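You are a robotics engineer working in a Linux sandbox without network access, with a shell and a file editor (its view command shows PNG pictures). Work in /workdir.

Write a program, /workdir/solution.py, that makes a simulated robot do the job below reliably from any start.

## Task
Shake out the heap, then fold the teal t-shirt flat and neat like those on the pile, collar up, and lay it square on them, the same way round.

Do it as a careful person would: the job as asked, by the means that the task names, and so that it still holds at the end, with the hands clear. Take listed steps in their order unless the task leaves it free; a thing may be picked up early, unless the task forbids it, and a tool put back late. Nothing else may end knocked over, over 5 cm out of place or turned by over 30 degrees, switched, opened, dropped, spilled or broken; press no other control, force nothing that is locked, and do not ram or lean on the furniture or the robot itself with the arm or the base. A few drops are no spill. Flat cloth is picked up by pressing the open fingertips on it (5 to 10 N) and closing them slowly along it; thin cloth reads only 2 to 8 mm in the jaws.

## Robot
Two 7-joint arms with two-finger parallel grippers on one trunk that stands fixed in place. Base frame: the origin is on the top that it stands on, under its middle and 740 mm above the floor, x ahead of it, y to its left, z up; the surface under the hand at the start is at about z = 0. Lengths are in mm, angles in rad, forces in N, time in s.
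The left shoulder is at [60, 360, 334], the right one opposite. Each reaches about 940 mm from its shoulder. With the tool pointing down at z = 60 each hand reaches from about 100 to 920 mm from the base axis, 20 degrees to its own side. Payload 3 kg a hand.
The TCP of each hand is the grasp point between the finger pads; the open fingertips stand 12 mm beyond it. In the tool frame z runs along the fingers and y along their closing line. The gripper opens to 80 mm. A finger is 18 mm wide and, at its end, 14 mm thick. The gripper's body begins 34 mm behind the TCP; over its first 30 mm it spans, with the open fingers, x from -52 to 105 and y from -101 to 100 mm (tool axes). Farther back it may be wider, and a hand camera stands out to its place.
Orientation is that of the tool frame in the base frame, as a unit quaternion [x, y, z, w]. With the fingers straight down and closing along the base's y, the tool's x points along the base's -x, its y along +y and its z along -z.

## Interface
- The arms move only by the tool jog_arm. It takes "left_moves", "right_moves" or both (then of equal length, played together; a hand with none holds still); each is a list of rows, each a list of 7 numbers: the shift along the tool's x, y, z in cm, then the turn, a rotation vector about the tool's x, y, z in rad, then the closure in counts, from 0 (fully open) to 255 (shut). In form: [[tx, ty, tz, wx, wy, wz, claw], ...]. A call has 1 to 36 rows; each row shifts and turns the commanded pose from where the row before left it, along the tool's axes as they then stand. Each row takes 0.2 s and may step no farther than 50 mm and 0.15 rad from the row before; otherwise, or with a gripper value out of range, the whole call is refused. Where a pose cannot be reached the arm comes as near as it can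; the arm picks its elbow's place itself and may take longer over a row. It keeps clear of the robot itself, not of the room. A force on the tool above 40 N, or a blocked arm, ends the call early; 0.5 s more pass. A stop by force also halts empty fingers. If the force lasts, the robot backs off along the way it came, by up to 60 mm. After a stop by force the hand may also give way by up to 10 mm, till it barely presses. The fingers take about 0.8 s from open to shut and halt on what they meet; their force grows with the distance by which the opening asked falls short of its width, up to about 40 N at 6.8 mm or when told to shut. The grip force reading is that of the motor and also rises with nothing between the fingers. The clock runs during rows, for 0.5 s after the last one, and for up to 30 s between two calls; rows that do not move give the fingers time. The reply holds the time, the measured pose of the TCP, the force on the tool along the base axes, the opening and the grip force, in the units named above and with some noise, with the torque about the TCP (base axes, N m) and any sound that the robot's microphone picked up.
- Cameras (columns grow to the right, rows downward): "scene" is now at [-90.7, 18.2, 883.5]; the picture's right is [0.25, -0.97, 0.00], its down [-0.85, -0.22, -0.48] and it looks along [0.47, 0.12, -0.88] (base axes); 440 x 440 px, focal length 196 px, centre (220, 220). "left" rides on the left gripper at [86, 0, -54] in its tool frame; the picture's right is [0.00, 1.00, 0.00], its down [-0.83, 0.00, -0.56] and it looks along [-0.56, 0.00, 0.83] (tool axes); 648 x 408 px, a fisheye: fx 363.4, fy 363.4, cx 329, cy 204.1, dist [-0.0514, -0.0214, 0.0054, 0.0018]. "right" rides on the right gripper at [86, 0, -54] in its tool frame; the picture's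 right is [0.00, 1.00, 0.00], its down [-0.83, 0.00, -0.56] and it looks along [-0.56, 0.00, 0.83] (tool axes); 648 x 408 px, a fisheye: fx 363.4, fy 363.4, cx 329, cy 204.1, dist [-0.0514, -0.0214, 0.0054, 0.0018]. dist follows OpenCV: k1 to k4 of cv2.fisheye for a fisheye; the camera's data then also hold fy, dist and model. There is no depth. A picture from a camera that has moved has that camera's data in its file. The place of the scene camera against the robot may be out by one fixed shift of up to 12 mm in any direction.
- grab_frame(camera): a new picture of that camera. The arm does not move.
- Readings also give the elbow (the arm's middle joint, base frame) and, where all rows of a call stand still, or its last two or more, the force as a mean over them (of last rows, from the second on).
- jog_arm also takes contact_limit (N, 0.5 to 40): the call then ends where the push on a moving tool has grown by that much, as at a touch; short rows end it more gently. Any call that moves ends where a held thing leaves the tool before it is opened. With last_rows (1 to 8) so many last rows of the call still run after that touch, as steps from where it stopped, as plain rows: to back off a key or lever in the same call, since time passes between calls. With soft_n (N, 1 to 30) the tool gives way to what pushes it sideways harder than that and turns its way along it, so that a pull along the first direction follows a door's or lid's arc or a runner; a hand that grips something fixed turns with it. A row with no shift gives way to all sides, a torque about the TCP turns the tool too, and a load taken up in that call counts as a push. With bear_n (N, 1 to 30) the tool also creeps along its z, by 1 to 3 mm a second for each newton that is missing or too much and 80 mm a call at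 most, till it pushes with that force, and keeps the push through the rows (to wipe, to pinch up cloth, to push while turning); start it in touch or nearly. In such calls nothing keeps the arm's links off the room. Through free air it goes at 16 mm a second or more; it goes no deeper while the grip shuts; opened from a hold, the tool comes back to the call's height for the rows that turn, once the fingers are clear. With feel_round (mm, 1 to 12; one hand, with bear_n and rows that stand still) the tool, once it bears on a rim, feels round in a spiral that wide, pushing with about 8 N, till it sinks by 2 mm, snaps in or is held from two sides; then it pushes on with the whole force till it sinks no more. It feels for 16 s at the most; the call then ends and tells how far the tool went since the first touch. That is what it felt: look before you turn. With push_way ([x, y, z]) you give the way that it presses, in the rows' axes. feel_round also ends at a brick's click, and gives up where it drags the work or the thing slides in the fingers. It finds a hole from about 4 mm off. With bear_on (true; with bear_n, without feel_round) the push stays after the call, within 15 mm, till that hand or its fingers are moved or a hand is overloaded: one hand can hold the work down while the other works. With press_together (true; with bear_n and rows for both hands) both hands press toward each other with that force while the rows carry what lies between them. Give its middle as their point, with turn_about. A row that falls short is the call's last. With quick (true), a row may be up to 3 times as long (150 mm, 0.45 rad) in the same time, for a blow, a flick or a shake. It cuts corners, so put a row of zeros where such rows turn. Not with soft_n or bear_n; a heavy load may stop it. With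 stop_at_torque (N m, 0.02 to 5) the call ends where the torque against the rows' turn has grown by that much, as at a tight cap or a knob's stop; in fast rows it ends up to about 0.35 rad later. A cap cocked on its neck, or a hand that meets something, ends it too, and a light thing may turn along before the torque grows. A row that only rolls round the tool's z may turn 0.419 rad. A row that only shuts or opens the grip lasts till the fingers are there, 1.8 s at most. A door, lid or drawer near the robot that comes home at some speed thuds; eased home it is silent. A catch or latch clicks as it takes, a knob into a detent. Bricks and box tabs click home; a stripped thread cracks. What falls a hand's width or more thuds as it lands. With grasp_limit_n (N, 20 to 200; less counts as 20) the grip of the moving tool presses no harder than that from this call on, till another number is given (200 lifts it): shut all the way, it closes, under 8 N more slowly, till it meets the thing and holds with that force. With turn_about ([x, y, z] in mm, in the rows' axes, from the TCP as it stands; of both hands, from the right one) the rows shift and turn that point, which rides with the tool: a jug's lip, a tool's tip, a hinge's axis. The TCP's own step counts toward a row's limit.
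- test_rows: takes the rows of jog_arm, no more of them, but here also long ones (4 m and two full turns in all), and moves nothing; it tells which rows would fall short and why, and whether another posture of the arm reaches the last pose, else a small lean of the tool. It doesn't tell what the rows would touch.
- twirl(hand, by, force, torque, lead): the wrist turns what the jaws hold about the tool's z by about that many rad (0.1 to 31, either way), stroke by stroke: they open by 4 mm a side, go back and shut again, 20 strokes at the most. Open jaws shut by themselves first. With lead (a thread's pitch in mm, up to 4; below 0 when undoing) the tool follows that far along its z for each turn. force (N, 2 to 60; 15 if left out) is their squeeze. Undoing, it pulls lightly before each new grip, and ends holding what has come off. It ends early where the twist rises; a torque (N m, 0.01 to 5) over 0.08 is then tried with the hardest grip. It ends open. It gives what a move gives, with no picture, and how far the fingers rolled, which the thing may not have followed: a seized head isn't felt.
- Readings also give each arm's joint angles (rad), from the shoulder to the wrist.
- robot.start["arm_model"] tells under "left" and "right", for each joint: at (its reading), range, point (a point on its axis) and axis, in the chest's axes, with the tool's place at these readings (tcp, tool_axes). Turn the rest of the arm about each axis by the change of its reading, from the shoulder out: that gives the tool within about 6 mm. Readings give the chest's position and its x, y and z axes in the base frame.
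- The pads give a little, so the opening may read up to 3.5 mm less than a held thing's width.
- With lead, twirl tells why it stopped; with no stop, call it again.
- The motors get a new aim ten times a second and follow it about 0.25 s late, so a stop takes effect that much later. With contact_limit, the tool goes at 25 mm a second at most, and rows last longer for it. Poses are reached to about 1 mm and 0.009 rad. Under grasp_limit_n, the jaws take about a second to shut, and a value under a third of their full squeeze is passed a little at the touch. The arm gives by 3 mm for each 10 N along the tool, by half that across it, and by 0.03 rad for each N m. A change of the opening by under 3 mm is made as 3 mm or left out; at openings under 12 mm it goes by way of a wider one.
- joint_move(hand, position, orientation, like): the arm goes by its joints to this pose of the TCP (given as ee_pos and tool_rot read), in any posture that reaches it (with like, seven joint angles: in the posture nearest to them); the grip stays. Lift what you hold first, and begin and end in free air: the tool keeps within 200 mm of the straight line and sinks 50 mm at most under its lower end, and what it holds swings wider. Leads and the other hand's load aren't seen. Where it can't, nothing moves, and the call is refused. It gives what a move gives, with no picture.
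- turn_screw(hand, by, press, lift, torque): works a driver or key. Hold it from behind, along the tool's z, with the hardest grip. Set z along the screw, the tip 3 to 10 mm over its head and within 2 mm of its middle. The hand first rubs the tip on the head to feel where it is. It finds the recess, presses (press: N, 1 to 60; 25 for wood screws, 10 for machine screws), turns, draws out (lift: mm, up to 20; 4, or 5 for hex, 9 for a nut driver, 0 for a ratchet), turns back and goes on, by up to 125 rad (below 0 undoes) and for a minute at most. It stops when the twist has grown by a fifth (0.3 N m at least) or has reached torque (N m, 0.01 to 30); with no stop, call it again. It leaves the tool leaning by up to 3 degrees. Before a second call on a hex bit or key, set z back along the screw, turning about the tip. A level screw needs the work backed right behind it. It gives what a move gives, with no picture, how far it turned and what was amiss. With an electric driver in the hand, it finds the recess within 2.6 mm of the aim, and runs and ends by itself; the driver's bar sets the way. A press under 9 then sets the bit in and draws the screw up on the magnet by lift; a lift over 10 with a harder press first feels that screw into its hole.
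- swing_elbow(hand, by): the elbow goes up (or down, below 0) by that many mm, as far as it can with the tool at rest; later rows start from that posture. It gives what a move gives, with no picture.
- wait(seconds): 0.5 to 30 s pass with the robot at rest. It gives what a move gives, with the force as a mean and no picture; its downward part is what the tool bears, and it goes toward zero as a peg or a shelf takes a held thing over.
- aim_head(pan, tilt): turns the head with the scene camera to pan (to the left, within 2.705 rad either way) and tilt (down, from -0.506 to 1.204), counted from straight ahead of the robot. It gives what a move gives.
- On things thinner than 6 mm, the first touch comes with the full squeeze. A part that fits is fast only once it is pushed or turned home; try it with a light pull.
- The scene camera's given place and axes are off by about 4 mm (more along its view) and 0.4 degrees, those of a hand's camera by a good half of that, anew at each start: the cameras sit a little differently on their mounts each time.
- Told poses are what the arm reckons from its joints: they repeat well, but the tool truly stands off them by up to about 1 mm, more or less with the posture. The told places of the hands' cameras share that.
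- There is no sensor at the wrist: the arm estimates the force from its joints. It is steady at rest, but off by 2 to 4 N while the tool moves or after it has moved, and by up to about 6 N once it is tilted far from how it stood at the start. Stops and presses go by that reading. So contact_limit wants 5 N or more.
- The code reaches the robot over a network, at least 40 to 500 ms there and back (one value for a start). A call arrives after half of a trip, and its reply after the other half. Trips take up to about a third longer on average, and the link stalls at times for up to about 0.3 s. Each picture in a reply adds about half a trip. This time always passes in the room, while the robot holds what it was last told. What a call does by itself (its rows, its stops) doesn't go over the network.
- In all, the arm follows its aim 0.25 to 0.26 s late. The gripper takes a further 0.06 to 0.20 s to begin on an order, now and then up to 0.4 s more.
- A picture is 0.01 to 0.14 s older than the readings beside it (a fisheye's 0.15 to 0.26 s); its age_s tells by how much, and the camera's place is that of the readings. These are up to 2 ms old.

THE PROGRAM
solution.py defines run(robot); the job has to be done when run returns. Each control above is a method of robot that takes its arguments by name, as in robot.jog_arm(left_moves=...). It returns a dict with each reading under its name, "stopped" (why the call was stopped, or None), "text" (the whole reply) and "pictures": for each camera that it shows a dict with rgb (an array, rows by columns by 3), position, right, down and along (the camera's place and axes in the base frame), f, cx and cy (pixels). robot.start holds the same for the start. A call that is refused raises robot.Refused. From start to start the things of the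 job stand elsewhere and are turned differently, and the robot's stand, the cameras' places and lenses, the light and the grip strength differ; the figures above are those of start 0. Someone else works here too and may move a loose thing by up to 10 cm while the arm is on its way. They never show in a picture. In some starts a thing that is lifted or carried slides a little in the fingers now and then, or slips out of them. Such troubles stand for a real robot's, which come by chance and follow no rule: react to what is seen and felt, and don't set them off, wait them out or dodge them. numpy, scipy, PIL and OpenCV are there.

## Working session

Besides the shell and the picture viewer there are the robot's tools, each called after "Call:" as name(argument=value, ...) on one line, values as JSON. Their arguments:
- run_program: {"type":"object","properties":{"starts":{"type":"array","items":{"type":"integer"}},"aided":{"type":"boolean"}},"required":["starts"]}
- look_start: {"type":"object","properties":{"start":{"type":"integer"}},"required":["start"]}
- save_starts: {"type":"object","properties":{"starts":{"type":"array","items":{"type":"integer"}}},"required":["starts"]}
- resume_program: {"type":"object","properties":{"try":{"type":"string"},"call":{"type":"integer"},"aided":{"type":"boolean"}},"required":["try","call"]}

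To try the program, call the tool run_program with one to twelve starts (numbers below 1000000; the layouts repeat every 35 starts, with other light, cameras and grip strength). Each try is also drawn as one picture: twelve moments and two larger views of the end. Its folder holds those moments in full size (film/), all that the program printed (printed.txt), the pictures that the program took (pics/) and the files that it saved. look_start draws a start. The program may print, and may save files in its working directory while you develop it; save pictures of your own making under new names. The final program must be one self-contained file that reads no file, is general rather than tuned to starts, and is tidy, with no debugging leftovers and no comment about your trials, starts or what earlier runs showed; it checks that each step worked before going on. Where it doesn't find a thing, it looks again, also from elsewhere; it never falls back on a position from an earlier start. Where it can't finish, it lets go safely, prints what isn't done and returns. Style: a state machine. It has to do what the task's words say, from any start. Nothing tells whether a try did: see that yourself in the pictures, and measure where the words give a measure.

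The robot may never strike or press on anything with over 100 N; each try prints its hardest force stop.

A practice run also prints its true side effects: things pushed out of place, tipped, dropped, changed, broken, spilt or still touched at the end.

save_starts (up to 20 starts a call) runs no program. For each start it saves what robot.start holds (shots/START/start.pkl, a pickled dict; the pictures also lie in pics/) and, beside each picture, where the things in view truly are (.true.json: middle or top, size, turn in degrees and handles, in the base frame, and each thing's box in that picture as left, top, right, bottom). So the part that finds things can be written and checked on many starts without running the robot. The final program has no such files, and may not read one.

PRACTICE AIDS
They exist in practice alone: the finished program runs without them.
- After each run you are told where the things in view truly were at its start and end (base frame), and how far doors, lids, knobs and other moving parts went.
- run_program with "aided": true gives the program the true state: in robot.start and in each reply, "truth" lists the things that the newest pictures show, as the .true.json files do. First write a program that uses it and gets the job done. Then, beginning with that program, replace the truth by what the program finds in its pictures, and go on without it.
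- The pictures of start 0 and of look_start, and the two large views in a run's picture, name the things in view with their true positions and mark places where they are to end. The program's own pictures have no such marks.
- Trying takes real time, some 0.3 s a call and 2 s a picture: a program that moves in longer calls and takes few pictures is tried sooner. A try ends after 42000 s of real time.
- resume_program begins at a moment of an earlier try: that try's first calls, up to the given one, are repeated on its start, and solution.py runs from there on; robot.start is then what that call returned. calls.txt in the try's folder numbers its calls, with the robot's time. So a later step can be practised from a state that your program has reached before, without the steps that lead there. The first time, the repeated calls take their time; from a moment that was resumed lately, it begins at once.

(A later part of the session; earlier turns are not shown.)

View /tmp/m0.png

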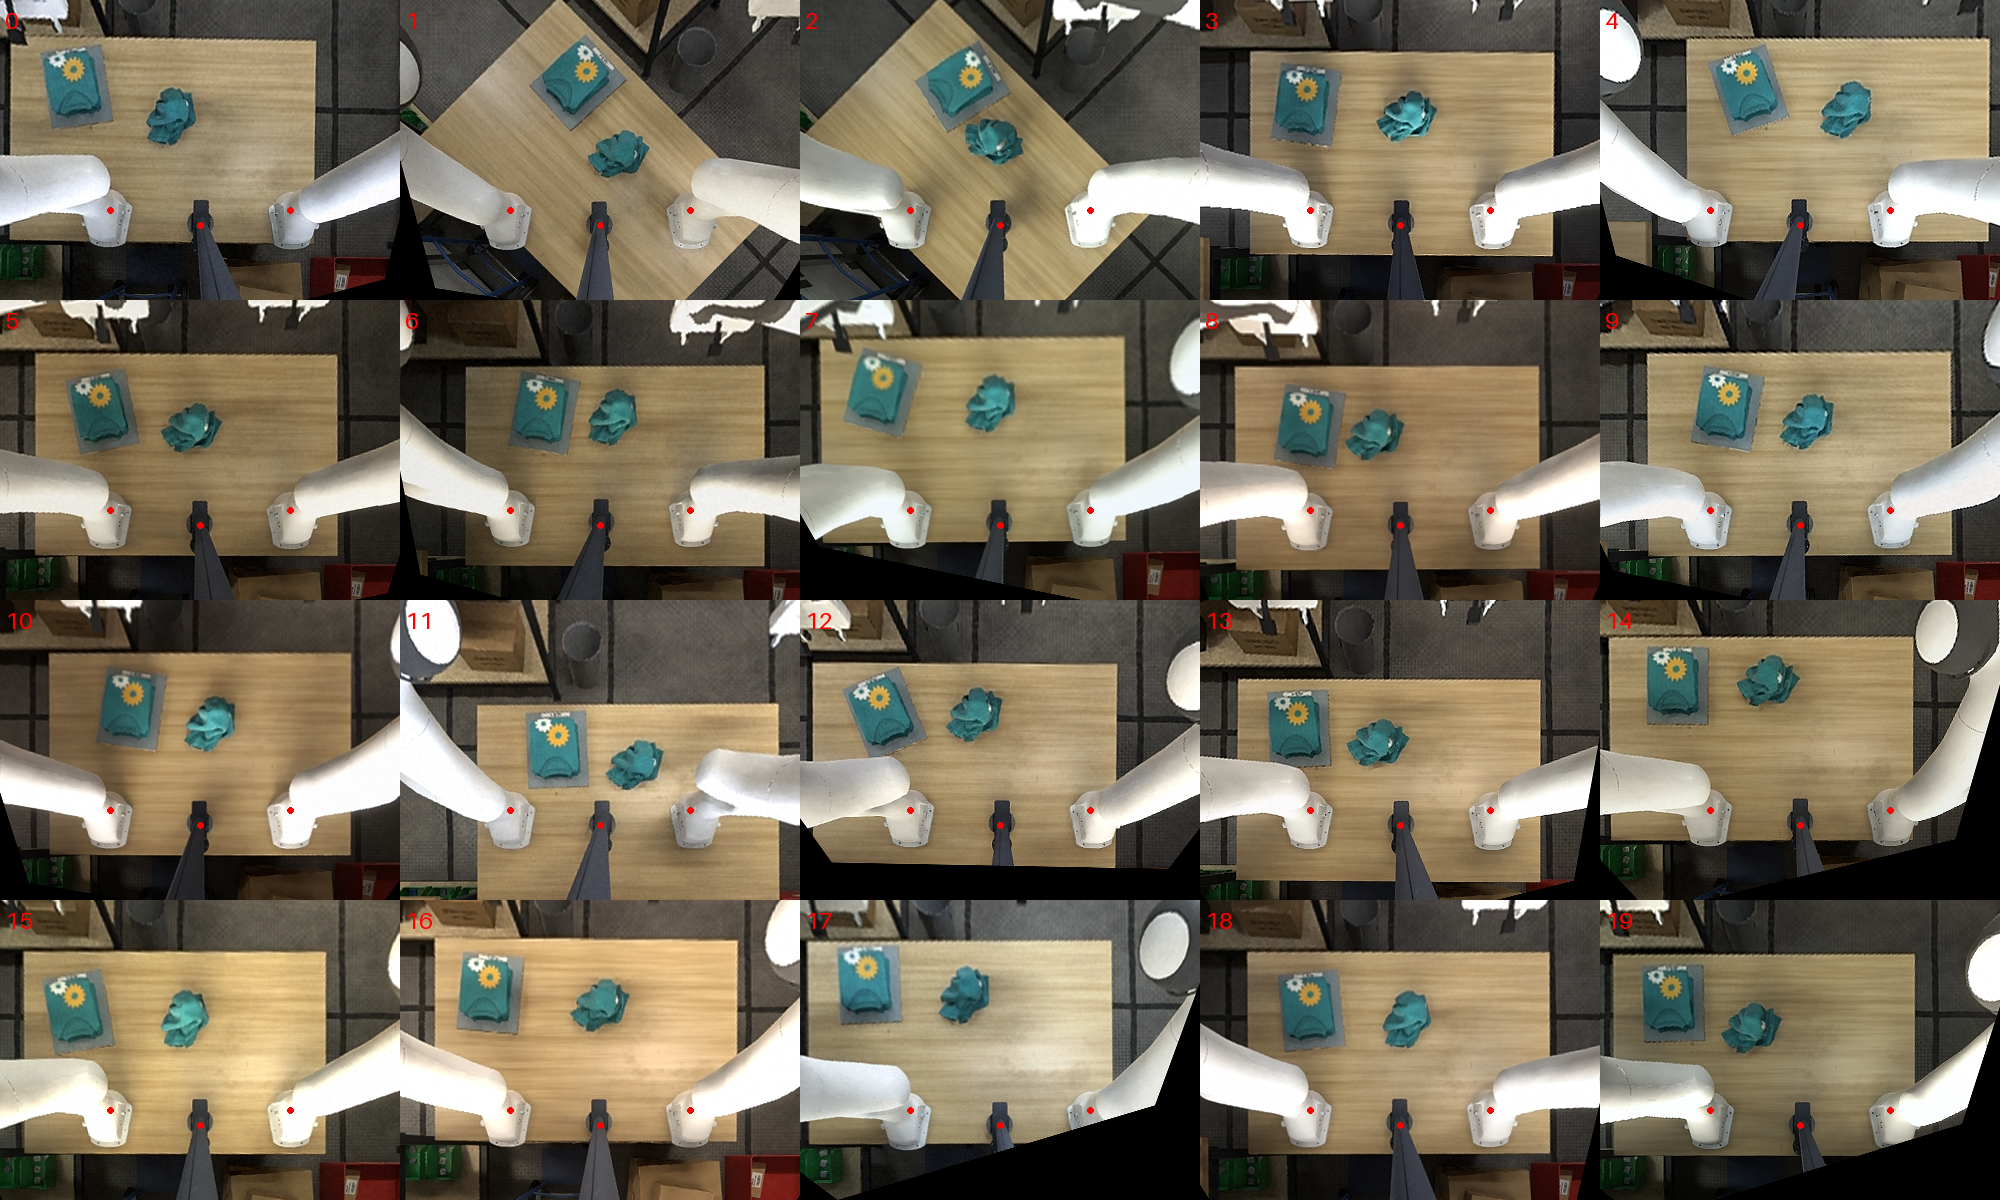

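View /tmp/m1.png

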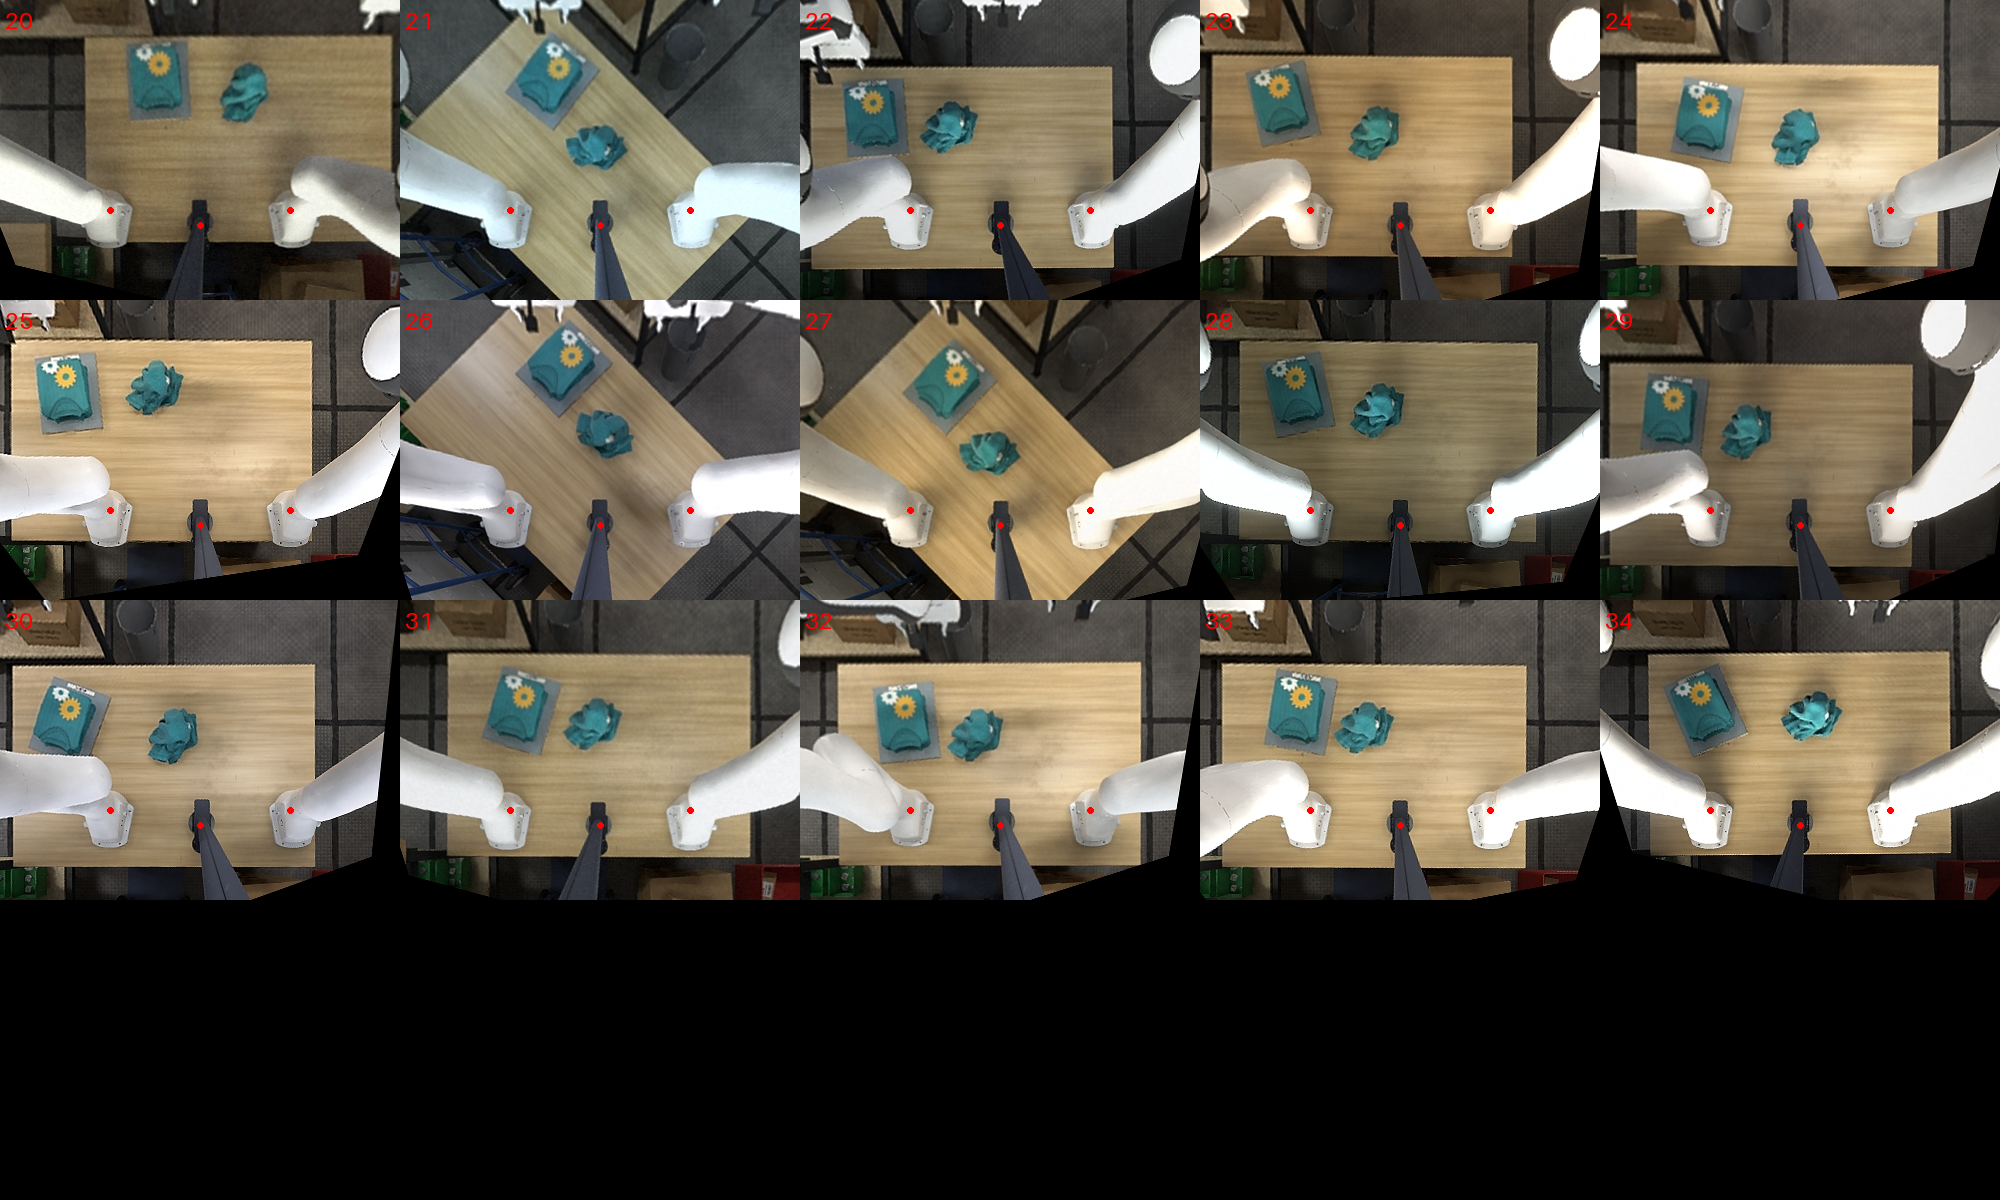

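```bash
cd /workdir; cat > dev/base.py <<'E'
import time
import numpy as np
import cv2
from scipy.spatial.transform import Rotation as Rot

HANDS = ("left", "right")

def down(yaw=0.0):
    return Rot.from_euler("z", yaw) * Rot.from_quat([0, 1, 0, 0])

class Arms:
    def __init__(self, robot):
        self.robot = robot
        self.last = robot.start
        self.claw = {h: (0 if robot.start[h + "_width"] > 70 else 255 if robot.start[h + "_width"] < 15 else int(255*(1-robot.start[h + "_width"]/80))) for h in HANDS}
    def pos(self, h): return np.array(self.last[h + "_ee_pos"], float)
    def rot(self, h): return Rot.from_quat(self.last[h + "_tool_rot"])
    def width(self, h): return self.last[h + "_width"]
    def force(self, h): return np.array(self.last[h + "_force"], float)
    def rows(self, h, poses):
        p, r = self.pos(h), self.rot(h)
        out = []
        for q, s, c in poses:
            out.append([*(r.inv().apply(np.asarray(q) - p) / 10), *(r.inv() * s).as_rotvec(), c])
            p, r = np.asarray(q, float), s
        return [[float(v) for v in row] for row in out]
    def play(self, paths, **kw):
        rows = {h: self.rows(h, p) for h, p in paths.items()}
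        n = len(next(iter(rows.values())))
        for i in range(0, n, 36):
            t=time.time()
            self.last = self.robot.jog_arm(**{h + "_moves": r[i:i + 36] for h, r in rows.items()}, **kw)
            print("  jog", len(rows[h0:=next(iter(rows))][i:i+36]), "rows real %.1f" % (time.time()-t), "t", self.last["time"], self.last["stopped"], [ (h, self.last[h+"_ee_pos"], self.last[h+"_width"], self.last[h+"_force"]) for h in rows], list(self.last.get("pictures",{})))
            if self.last["stopped"]: break
        for h, p in paths.items(): self.claw[h] = p[-1][2]
        return self.last
    def go(self, step=45.0, turn=0.14, hold=0, kw=None, **goals):
        """goals: hand=(pos, rot, claw) or list of these"""
        goals = {h: (g if isinstance(g, list) else [g]) for h, g in goals.items()}
        cur = {h: (self.pos(h), self.rot(h), self.claw[h]) for h in goals}
        paths = {h: [] for h in goals}
        for k in range(len(next(iter(goals.values())))):
            nxt = {}
            n = 1
            for h, g in goals.items():
                p, r, c = (list(g[k]) + [None, None])[:3]
                p = cur[h][0] if p is None else np.array(p, float)
                r = cur[h][1] if r is None else r
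                c = cur[h][2] if c is None else c
                nxt[h] = (p, r, c)
                n = max(n, int(np.ceil(np.linalg.norm(p - cur[h][0]) / step)), int(np.ceil((cur[h][1].inv() * r).magnitude() / turn)))
            for h in goals:
                (p0, r0, c0), (p1, r1, c1) = cur[h], nxt[h]
                w = (r0.inv() * r1).as_rotvec()
                for i in range(1, n + 1):
                    paths[h].append((p0 + (p1 - p0) * i / n, r0 * Rot.from_rotvec(w * i / n), c1))
            cur = nxt
        for h in goals: paths[h] += [paths[h][-1]] * hold
        return self.play(paths, **(kw or {}))
E
cat dev/base.py > solution.py; cat >> solution.py <<'E'

def run(robot):
    import os, sys
    print(os.getcwd(), os.listdir('.'), os.path.exists('/workdir/dev'))
    a = Arms(robot)
    tr = robot.start["truth"]
    print(tr)
    look = lambda yaw: down(yaw) * Rot.from_euler("y", 0.597)
    print(look(0).apply([-0.56,0,0.83]))
    r = a.go(left=([540, 486, 260], look(0)), right=([450,112-200,350], look(0)))
    print(r["text"]); print(r.keys())
    t=time.time(); r=robot.grab_frame(camera="left"); print(time.time()-t, r.keys(), r["text"])
    a.go(left=([500, 250, 100], down(0)*Rot.from_euler("x", 0.9)), right=([450,-250,350], look(0)))
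    t=time.time(); r=robot.grab_frame(camera="left"); print(time.time()-t)
    a.go(left=[([500, 300, 300], down(0)),([450, 500, 300], down(0))], right=[([450,-100,300], look(0)),([440,112,250], look(0))])
    r=robot.grab_frame(camera="right")
    a.go(right=[([414,112,200], down(0)),([414,112,60], down(0))])
    a.go(right=(None,None,255),hold=4)
    a.go(right=([414,50,550],None,255),hold=4)
    r=robot.grab_frame(camera="scene"); print(r.get("truth"))
    print(robot.test_rows(right_moves=[[0,0,-20,0,0,0,255],[0,0,-20,0,0,0,255]]))
E
```

```text
(no output)
```

Call:
run_program(starts=[0], aided=true)

```text
start 0: the program ran to its end; ended at 21 s after 11 calls; force stops 0; side effects: shirt is still touched; picture: runs/004_start0/film.png
truly, at the start (base frame, mm): teal t-shirt middle [414.0, 112.0, 32.0], its own corners (two of the hem, then the upper outer ends) [[488.0, 140.0, 1.0], [422.0, 111.0, 1.0], [337.0, 191.0, 1.0], [489.0, 55.0, 1.0]], the middle of its top edge [327.0, 108.0, 5.0], 21% lying open; folded teal t-shirt middle [520.0, 489.0, 40.0], turned 100.0 degrees; folded teal t-shirt middle [509.0, 477.0, 19.0], turned 98.0 degrees; shirt board middle [528.0, 486.0, 5.0], turned 99.0 degrees
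truly, at the end (base frame, mm): teal t-shirt middle [419.0, 54.0, 474.0], its own corners (two of the hem, then the upper outer ends) [[456.0, 94.0, 403.0], [435.0, 40.0, 455.0], [345.0, 92.0, 407.0], [493.0, 71.0, 310.0]], the middle of its top edge [338.0, 22.0, 414.0], 12% lying open; folded teal t-shirt middle [520.0, 489.0, 40.0], turned 100.0 degrees; folded teal t-shirt middle [509.0, 477.0, 19.0], turned 98.0 degrees; shirt board middle [528.0, 486.0, 5.0], turned 99.0 degrees
']) taken
  jog 8 rows real 1.4 t 4.3 None [('left', [499.6, 251.4, 99.5], 79.9, [-0.8, -1.3, 1.5]), ('right', [450.2, -250.3, 349.8], 79.9, [-1.1, 1.5, -0.5])] []
0.9541158676147461
  jog 12 rows real 2.2 t 8.6 None [('left', [451.4, 499.9, 298.4], 79.9, [0.6, -0.5, 0.1]), ('right', [438.6, 110.6, 249.8], 79.9, [0.7, 1.5, 0.2])] []
  jog 9 rows real 10.1 t 12.3 None [('right', [413.4, 113.5, 60.6], 79.9, [-0.1, 1.7, 0.7])] []
  jog 5 rows real 38.7 t 16.2 None [('right', [413.4, 113.4, 60.6], 9.0, [0.0, 1.8, 0.9])] []
  jog 15 rows real 43.4 t 19.9 None [('right', [415.0, 48.2, 550.1], 8.8, [-0.1, -0.7, 0.7])] []
[{'name': 'teal t-shirt', 'centre': [419.0, 54.0, 474.0], 'corners': [[482.0, 26.0, 407.0], [496.0, 118.0, 395.0], [334.0, 101.0, 411.0], [332.0, 25.0, 421.0]], 'top_z': 579.0, 'own_corners': [[455.0, 94.0, 403.0], [435.0, 41.0, 455.0], [345.0, 92.0, 407.0], [495.0, 72.0, 310.0]], 'lies_open': 0.12, 'neck': [337.0, 22.0, 414.0]}, {'name': 'folded teal t-shirt', 'centre': [520.0, 489.0, 40.0], 'size': [189.0, 229.0, 21.0], 'yaw': 100.0, 'tilt': 0, 'foot_top_z': [30.0, 51.0]}, {'name': 'folded teal t-shirt', 'centre': [509.0, 477.0, 19.0], 'size': [189.0, 229.0, 21.0], 'yaw': 98.0, 'tilt': 0, 'foot_top_z': [7.0, 31.0]}, {'name': 'shirt board', 'centre': [528.0, 486.0, 5.0], 'size':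 [240.0, 300.0, 9.0], 'yaw': 99.0, 'tilt': 0, 'foot_top_z': [0.0, 9.0]}]
{'stopped': None, 'text': 'right hand would fall short: row 1, 2 (row 1: the arm is stretched; short by 65.0 mm and 0.0 rad; no clear posture reaches the last pose from here)', 'right hand would fall short': 'row 1, 2 (row 1: the arm is stretched; short by 65.0 mm and 0.0 rad; no clear posture reaches the last pose from here)', 'truth': [{'name': 'teal t-shirt', 'centre': [419.0, 53.0, 474.0], 'corners': [[482.0, 25.0, 407.0], [496.0, 117.0, 394.0], [334.0, 101.0, 411.0], [332.0, 25.0, 421.0]], 'top_z': 579.0, 'own_corners': [[456.0, 94.0, 403.0], [435.0, 40.0, 455.0], [345.0, 93.0, 407.0], [494.0, 70.0, 310.0]], 'lies_open': 0.12, 'neck': [337.0, 22.0, 414.0]}, {'name': 'folded teal t-shirt', 'centre': [520.0, 489.0, 40.0], 'size': [189.0, 229.0, 21.0], 'yaw': 100.0, 'tilt': 0, 'foot_top_z': [30.0, 51.0]}, {'name': 'folded teal t-shirt', 'centre': [509.0, 477.0, 19.0], 'size': [189.0, 229.0, 21.0], 'yaw': 98.0, 'tilt': 0, 'foot_top_z': [7.0, 31.0]}, {'name': 'shirt board', 'centre': [528.0, 486.0, 5.0], 'size': [240.0, 300.0, 9.0], 'yaw': 99.0, 'tilt': 0, 'foot_top_z': [0.0, 9.0]}], 'pictures': {}}
```

```bash
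cd /workdir; ls -R runs/004_start0; cat runs/004_start0/calls.txt; head -c 3500 runs/004_start0/printed.txt
```

```text
runs/004_start0:
calls.txt
film
film.png
pics
printed.txt
solution.py

runs/004_start0/film:
00_0s.png
01_0s.png
02_9s.png
03_9s.png
04_9s.png
05_16s.png
06_16s.png
07_20s.png
08_20s.png
09_20s.png
10_21s.png
11_21s.png

runs/004_start0/pics:
000_left.json
000_left.png
000_right.json
000_right.png
000_scene.json
000_scene.png
002_left.json
002_left.png
004_left.json
004_left.png
007_right.json
007_right.png
012_scene.json
012_scene.png
1 1.6 s jog_arm
2 1.9 s grab_frame
3 4.3 s jog_arm
4 4.6 s grab_frame
5 8.6 s jog_arm
6 8.8 s grab_frame
7 12.3 s jog_arm
8 16.2 s jog_arm
9 19.9 s jog_arm
10 20.2 s grab_frame
11 20.6 s test_rows
/workdir/runs/004_start0 ['.link', 'solution.py', 'printed.txt', 'pics'] True
[{'name': 'teal t-shirt', 'centre': [414.0, 112.0, 32.0], 'corners': [[525.0, 94.0, 4.0], [333.0, 210.0, 8.0], [306.0, 124.0, 2.0], [512.0, 39.0, 4.0]], 'top_z': 111.0, 'own_corners': [[488.0, 140.0, 1.0], [422.0, 111.0, 1.0], [337.0, 191.0, 1.0], [489.0, 55.0, 1.0]], 'lies_open': 0.21, 'neck': [327.0, 108.0, 5.0]}, {'name': 'folded teal t-shirt', 'centre': [520.0, 489.0, 40.0], 'size': [189.0, 229.0, 21.0], 'yaw': 100.0, 'tilt': 0, 'foot_top_z': [30.0, 51.0]}, {'name': 'folded teal t-shirt', 'centre': [509.0, 477.0, 19.0], 'size': [189.0, 229.0, 21.0], 'yaw': 98.0, 'tilt': 0, 'foot_top_z': [7.0, 31.0]}, {'name': 'shirt board', 'centre': [528.0, 486.0, 5.0], 'size': [240.0, 300.0, 9.0], 'yaw': 99.0, 'tilt': 0, 'foot_top_z': [0.0, 9.0]}]
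[-0.0034616   0.         -1.00124324]
  jog 5 rows real 1.0 t 1.6 None [('left', [539.9, 486.3, 259.9], 79.9, [-1.3, 0.2, 2.0]), ('right', [450.6, -87.9, 350.7], 79.9, [1.5, 1.7, -0.4])] []
time: 1.6
left_ee_pos: [539.9, 486.3, 259.9]
left_tool_rot: [0.0, 0.956, -0.002, -0.294]
left_force: [-1.3, 0.2, 2.0]
left_torque: [-0.09, -0.33, -0.08]
left_width: 79.9
left_grip_force: 0.0
left_joint angles: [-0.208, 0.283, -0.002, 1.85, -0.113, 1.597, -0.178]
left_elbow: [223.9, 394.8, 614.0]
right_ee_pos: [450.6, -87.9, 350.7]
right_tool_rot: [0.0, 0.956, 0.002, -0.292]
right_force: [1.5, 1.7, -0.4]
right_torque: [0.07, 0.2, 0.15]
right_width: 79.9
right_grip_force: 0.1
right_joint angles: [0.4, 0.098, 0.091, 1.874, 0.264, 1.698, 0.456]
right_elbow: [161.1, -308.9, 641.0]
left joints allow a turn about the tool's z of: [3.491, -2.269]
right joints allow a turn about the tool's z of: [1.571, -4.014]
chest position: [-0.1, -0.1, 334.1]
chest axes: [[1.0, 0.0, 0.0], [0.0, 1.0, 0.0], [0.0, 0.0, 1.0]]
head pan, tilt: [0.257, 1.068]
dict_keys(['stopped', 'text', 'time', 'left_ee_pos', 'left_tool_rot', 'left_force', 'left_torque', 'left_width', 'left_grip_force', 'left_joint angles', 'left_elbow', 'right_ee_pos', 'right_tool_rot', 'right_force', 'right_torque', 'right_width', 'right_grip_force', 'right_joint angles', 'right_elbow', "left joints allow a turn about the tool's z of", "right joints allow a turn about the tool's z of", 'chest position', 'chest axes', 'head pan, tilt', 'truth', 'pictures'])
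0.9724140167236328 dict_keys(['stopped', 'text', 'taken', 'truth', 'pictures']) taken
  jog 8 rows real 1.4 t 4.3 None [('left', [499.6, 251.4, 99.5], 79.9, [-0.8, -1.3, 1.5]), ('right', [450.2, -250.3, 349.8], 79.9, [-1.1, 1.5, -0.5])] []
0.9541158676147461
  jog 12 rows real 2.2 t 8.6 None [('left', [451.4, 499.9, 298.4], 79.9, [0.6, -0.5, 0.1]), ('right', [438.6, 110.6, 249.8], 79.9, [0.7, 1.5, 0.2])] []
  jog 9 rows real 10.1 t 12.3 None [('right', [413.4, 113.5, 60.6], 79.9, [-0.1, 1.7, 0.7])] []
  jog 5 rows real 38.7 t 16.2 None [('right', [413.4, 113.4, 60.6], 9.0, [0.0, 1.8, 0.9])] []
  jog 15 rows real 43.4 t 19.9 None [('right', [415.0, 48.2, 550.1], 8.8, [-0.1, -0.7, 0.7])] []
[{'name': 'teal t-shirt', 'centre': [419.0, 54.0, 474.0], 'corners': [[482.0, 26.0, 407.0], [496.0, 118.0, 395.0], [334.0, 101.0, 411.0], [332.0, 25.0, 421.0]], 'top_z': 579.0, 'own_corners': [[455.0, 94.0, 403.0], [435.0, 41.0, 455.0], [345.0, 92.0, 407.0], [495.0, 72.0, 310.0]], 'lies_open': 0.12, 'neck': [337.0, 22.0, 414.0]}, {'name': 'folded teal t-shirt', 'centre': [520.0, 489.0, 40.0], 'size': [189.0, 229.0, 21.0], 'yaw': 100.0, 'tilt': 0, 'foot_top_z': [3
```

View /workdir/runs/004_start0/film.png

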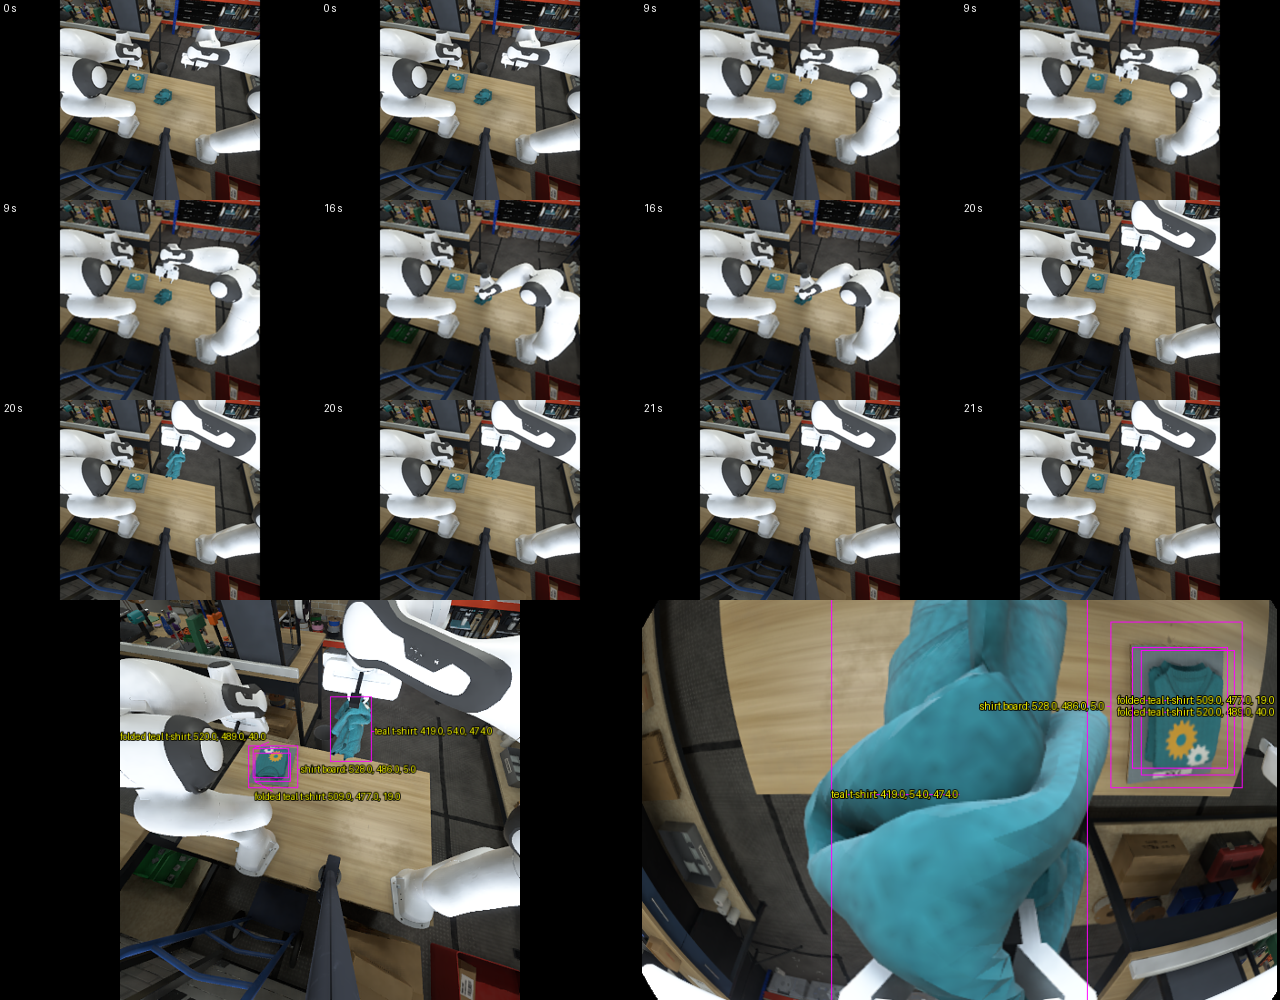

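```bash
cd /workdir; python3 - <<'E'
from PIL import Image
W=Image.new('RGB',(648*2+0,408*2))
for j,n in enumerate(['002_left','004_left','007_right']):
    W.paste(Image.open(f'runs/004_start0/pics/{n}.png'),(648*(j%2),408*(j//2)))
W.paste(Image.open('runs/004_start0/pics/012_scene.png').crop((160,40,322,210)).resize((388,408),Image.BICUBIC),(648,408))
W.resize((1944,1224),Image.BICUBIC).save('/tmp/a.png')
E
```

```text
(no output)
```

View /tmp/a.png

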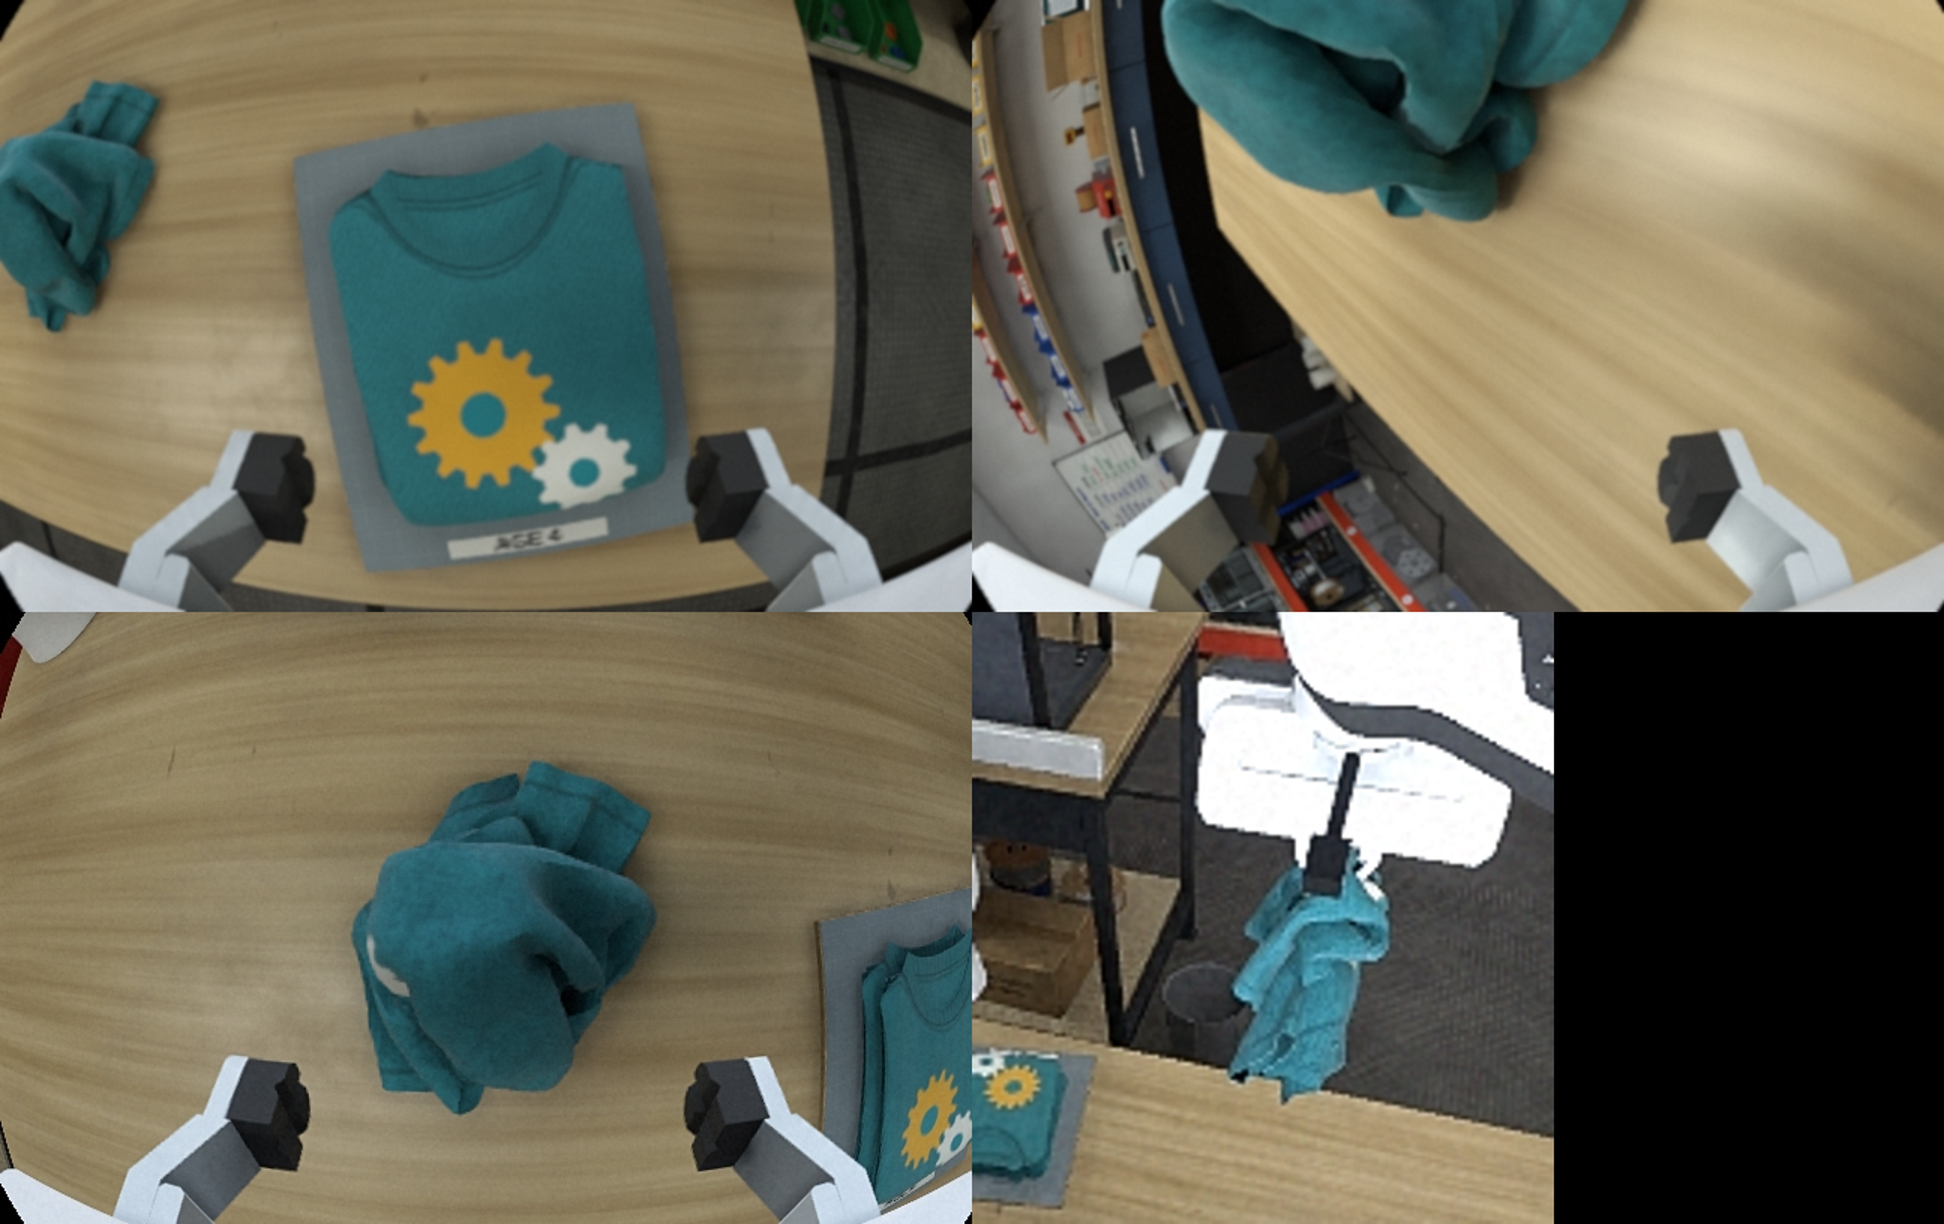

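```bash
cd /workdir; cat > dev/kin.py <<'E'
import numpy as np, pickle
from scipy.spatial.transform import Rotation as Rot
M=pickle.load(open('/workdir/shots/0/start.pkl','rb'))['arm_model']
CH=np.array([0,0,334.])
def rod(a,t):
    K=np.array([[0,-a[2],a[1]],[a[2],0,-a[0]],[-a[1],a[0],0]]); return np.eye(3)+np.sin(t)*K+(1-np.cos(t))*K@K
def fk(h,q):
    m=M[h]; R=np.eye(3); t=np.zeros(3); P=[];A=[]
    for i in range(7):
        a=np.array(m['axis'][i]); a/=np.linalg.norm(a); p=np.array(m['point'][i])
        P.append(R@p+t+CH); A.append(R@a)
        Ri=rod(a,q[i]-m['at'][i]); t=R@(p-Ri@p)+t; R=R@Ri
    return R@np.array(m['tcp'])+t+CH, R@np.array(m['tool_axes']).T, np.array(P), np.array(A)
def ik(h,p,R,q=None,it=80):
    m=M[h]; lo,hi=np.array(m['range']).T
    q=np.array(m['at'] if q is None else q,float)
    for _ in range(it):
        x,Q,P,A=fk(h,q)
        e=np.r_[(p-x)/500,Rot.from_matrix(R.as_matrix()@Q.T).as_rotvec()]
        if np.linalg.norm(e)<1e-3: break
        J=np.vstack([np.cross(A,x-P).T/500,A.T])
        e=e*min(1,0.3/np.linalg.norm(e))
        dq=J.T@np.linalg.solve(J@J.T+1e-3*np.eye(6),e)
        bad=((q+dq<lo)|(q+dq>hi))
        if bad.any():
            J[:,bad]=0; dq=J.T@np.linalg.solve(J@J.T+1e-3*np.eye(6),e)
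        q=np.clip(q+dq,lo,hi)
    x,Q,P,A=fk(h,q)
    return q,np.linalg.norm(p-x),Rot.from_matrix(R.as_matrix()@Q.T).magnitude()
E
python3 - <<'E'
import sys; sys.path.insert(0,'dev')
from kin import *
from base import down
for name,R in [('down',down(0)),('tilt45 toward +y',Rot.from_euler('x',0.8)*down(0)),('tilt45 toward +x',Rot.from_euler('y',-0.8)*down(0)),('horiz +x',Rot.from_euler('y',-1.57)*down(0))]:
  for z in (15,450,650,750):
    print(name,z, R.apply([0,0,1]).round(2))
    for x in (800,700,600,500,400,300,200):
        print(x,''.join('#' if ik('right',np.array([x,y,z]),R)[1]<3 else '.' for y in range(400,-701,-100)))
E
```

```text
down 15 [ 0.  0. -1.]
800 .....######.
700 ...#########
600 ..##########
500 .###########
400 .###########
300 ############
200 #########.##
down 450 [ 0.  0. -1.]
800 ............
700 ....########
600 ...#########
500 ..##########
400 ..##########
300 .###########
200 .###########
down 650 [ 0.  0. -1.]
800 ............
700 ............
600 ......####..
500 ....########
400 ...#########
300 ...#########
200 ..##########
down 750 [ 0.  0. -1.]
800 ............
700 ............
600 ............
500 .......##...
400 .....######.
300 ....########
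200 ....########
tilt45 toward +y 15 [ 0.    0.72 -0.7 ]
800 ....#####...
700 ..#########.
600 .###########
500 ############
400 ############
300 ############
200 #.##########
tilt45 toward +y 450 [ 0.    0.72 -0.7 ]
800 .....###....
700 ..########..
600 .###########
500 ############
400 ############
300 ############
200 ############
tilt45 toward +y 650 [ 0.    0.72 -0.7 ]
800 ............
700 .....###....
600 ...#######..
500 ..#########.
400 .###########
300 ############
200 ############
tilt45 toward +y 750 [ 0.    0.72 -0.7 ]
800 ............
700 ............
600 .....###....
500 ...#######..
400 ..########..
300 .##########.
200 .##########.
tilt45 toward +x 15 [ 0.72  0.   -0.7 ]
800 ...#########
700 ..####...###
600 .####...#.##
500 .####...####
400 ######....##
300 ######...###
200 ######....##
tilt45 toward +x 450 [ 0.72  0.   -0.7 ]
800 ...#########
700 ..##########
600 ..##########
500 .###########
400 .###########
300 ############
200 ############
tilt45 toward +x 650 [ 0.72  0.   -0.7 ]
800 .....######.
700 ....########
600 ...#########
500 ..##########
400 ..##########
300 ..##########
200 ..##########
tilt45 toward +x 750 [ 0.72  0.   -0.7 ]
800 ............
700 .....######.
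600 ....########
500 ...#########
400 ...#########
300 ..##########
200 ..##########
horiz +x 15 [ 1.  0. -0.]
800 ............
700 ........#...
600 ............
500 .........#..
400 ............
300 ............
200 ....##....#.
horiz +x 450 [ 1.  0. -0.]
800 ..####....##
700 ..#####....#
600 .#####.###.#
500 ######.#..##
400 ######..####
300 ######...###
200 ######......
horiz +x 650 [ 1.  0. -0.]
800 ...#########
700 ..##########
600 ..##########
500 .###########
400 .###########
300 .###########
200 .#######.###
horiz +x 750 [ 1.  0. -0.]
800 ....########
700 ...#########
600 ..##########
500 ..##########
400 .###########
300 .###########
200 .###########
```

```bash
cd /workdir; cat >> dev/base.py <<'E'

def look(yaw=0.0): return down(yaw) * Rot.from_euler("y", 0.597)
def counts(mm): return int(round(255 * (1 - mm / 80)))
def wrap(a, p=np.pi): return (a + p / 2) % p - p / 2
def shirt(r): return [t for t in r["truth"] if t["name"] == "teal t-shirt"][0]
def snap(robot, cam, tag=""):
    r = robot.grab_frame(camera=cam)
    for t in r.get("truth", []):
        if t["name"] == "teal t-shirt": print("SNAP", tag, cam, t)
    return r
def pinch(a, spots, gap=40, n=7):
    """spots: hand=(xy, yaw)"""
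    c = counts(gap)
    a.go(**{h: [([p[0], p[1], 120], down(y), c), ([p[0], p[1], 16], down(y), c)] for h, (p, y) in spots.items()})
    paths = {h: [(a.pos(h), a.rot(h), int(v)) for v in [c, c, *np.linspace(c, 255, 6)[1:], 255]] for h in spots}
    a.play(paths, bear_n=n)
E
cat dev/base.py > solution.py; cat >> solution.py <<'E'

def run(robot):
    T0=time.time(); print("wall", T0)
    a = Arms(robot)
    s = shirt(robot.start)
    robot.aim_head(pan=0.0, tilt=0.95)
    c = np.array(s["centre"][:2]); p = np.array(s["own_corners"][2][:2])
    d = (p - c) / np.linalg.norm(p - c)
    yaw = wrap(np.arctan2(d[1], d[0]) - np.pi / 2)
    a.go(left=([400, 520, 400], down(0)), right=([*(p - 5 * d), 250], down(yaw)))
    pinch(a, dict(right=(p - 8 * d, yaw)))
    a.go(right=[([*(p - 8 * d), 300], None), ([380, -60, 680], down(0))], left=([380, 380, 300], down(-1.57) * Rot.from_euler("y", -0.6)))
    snap(robot, "scene", "lifted"); snap(robot, "left")
    a.last = robot.jog_arm(right_moves=[[0,0,10,0,0,0,255],[0,0,-10,0,0,0,255]]*3+[[0,0,0,0,0,0,255]]*3, quick=True)
    print(a.last["time"], a.last["stopped"], time.time()-T0)
    snap(robot, "scene", "shaken"); r = snap(robot, "left")
    a.go(right=[([400, 50, 620], None), ([400, 50, 480], None), ([400, -420, 60], None)], left=[([400, 380, 400], down(0)),([400, 300, 400], down(0)),([450, 50, 400], look(0))])
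    snap(robot, "left"); r = snap(robot, "scene", "laid")
    print("wall", time.time(), time.time() - T0)
E
```

```text
(no output)
```

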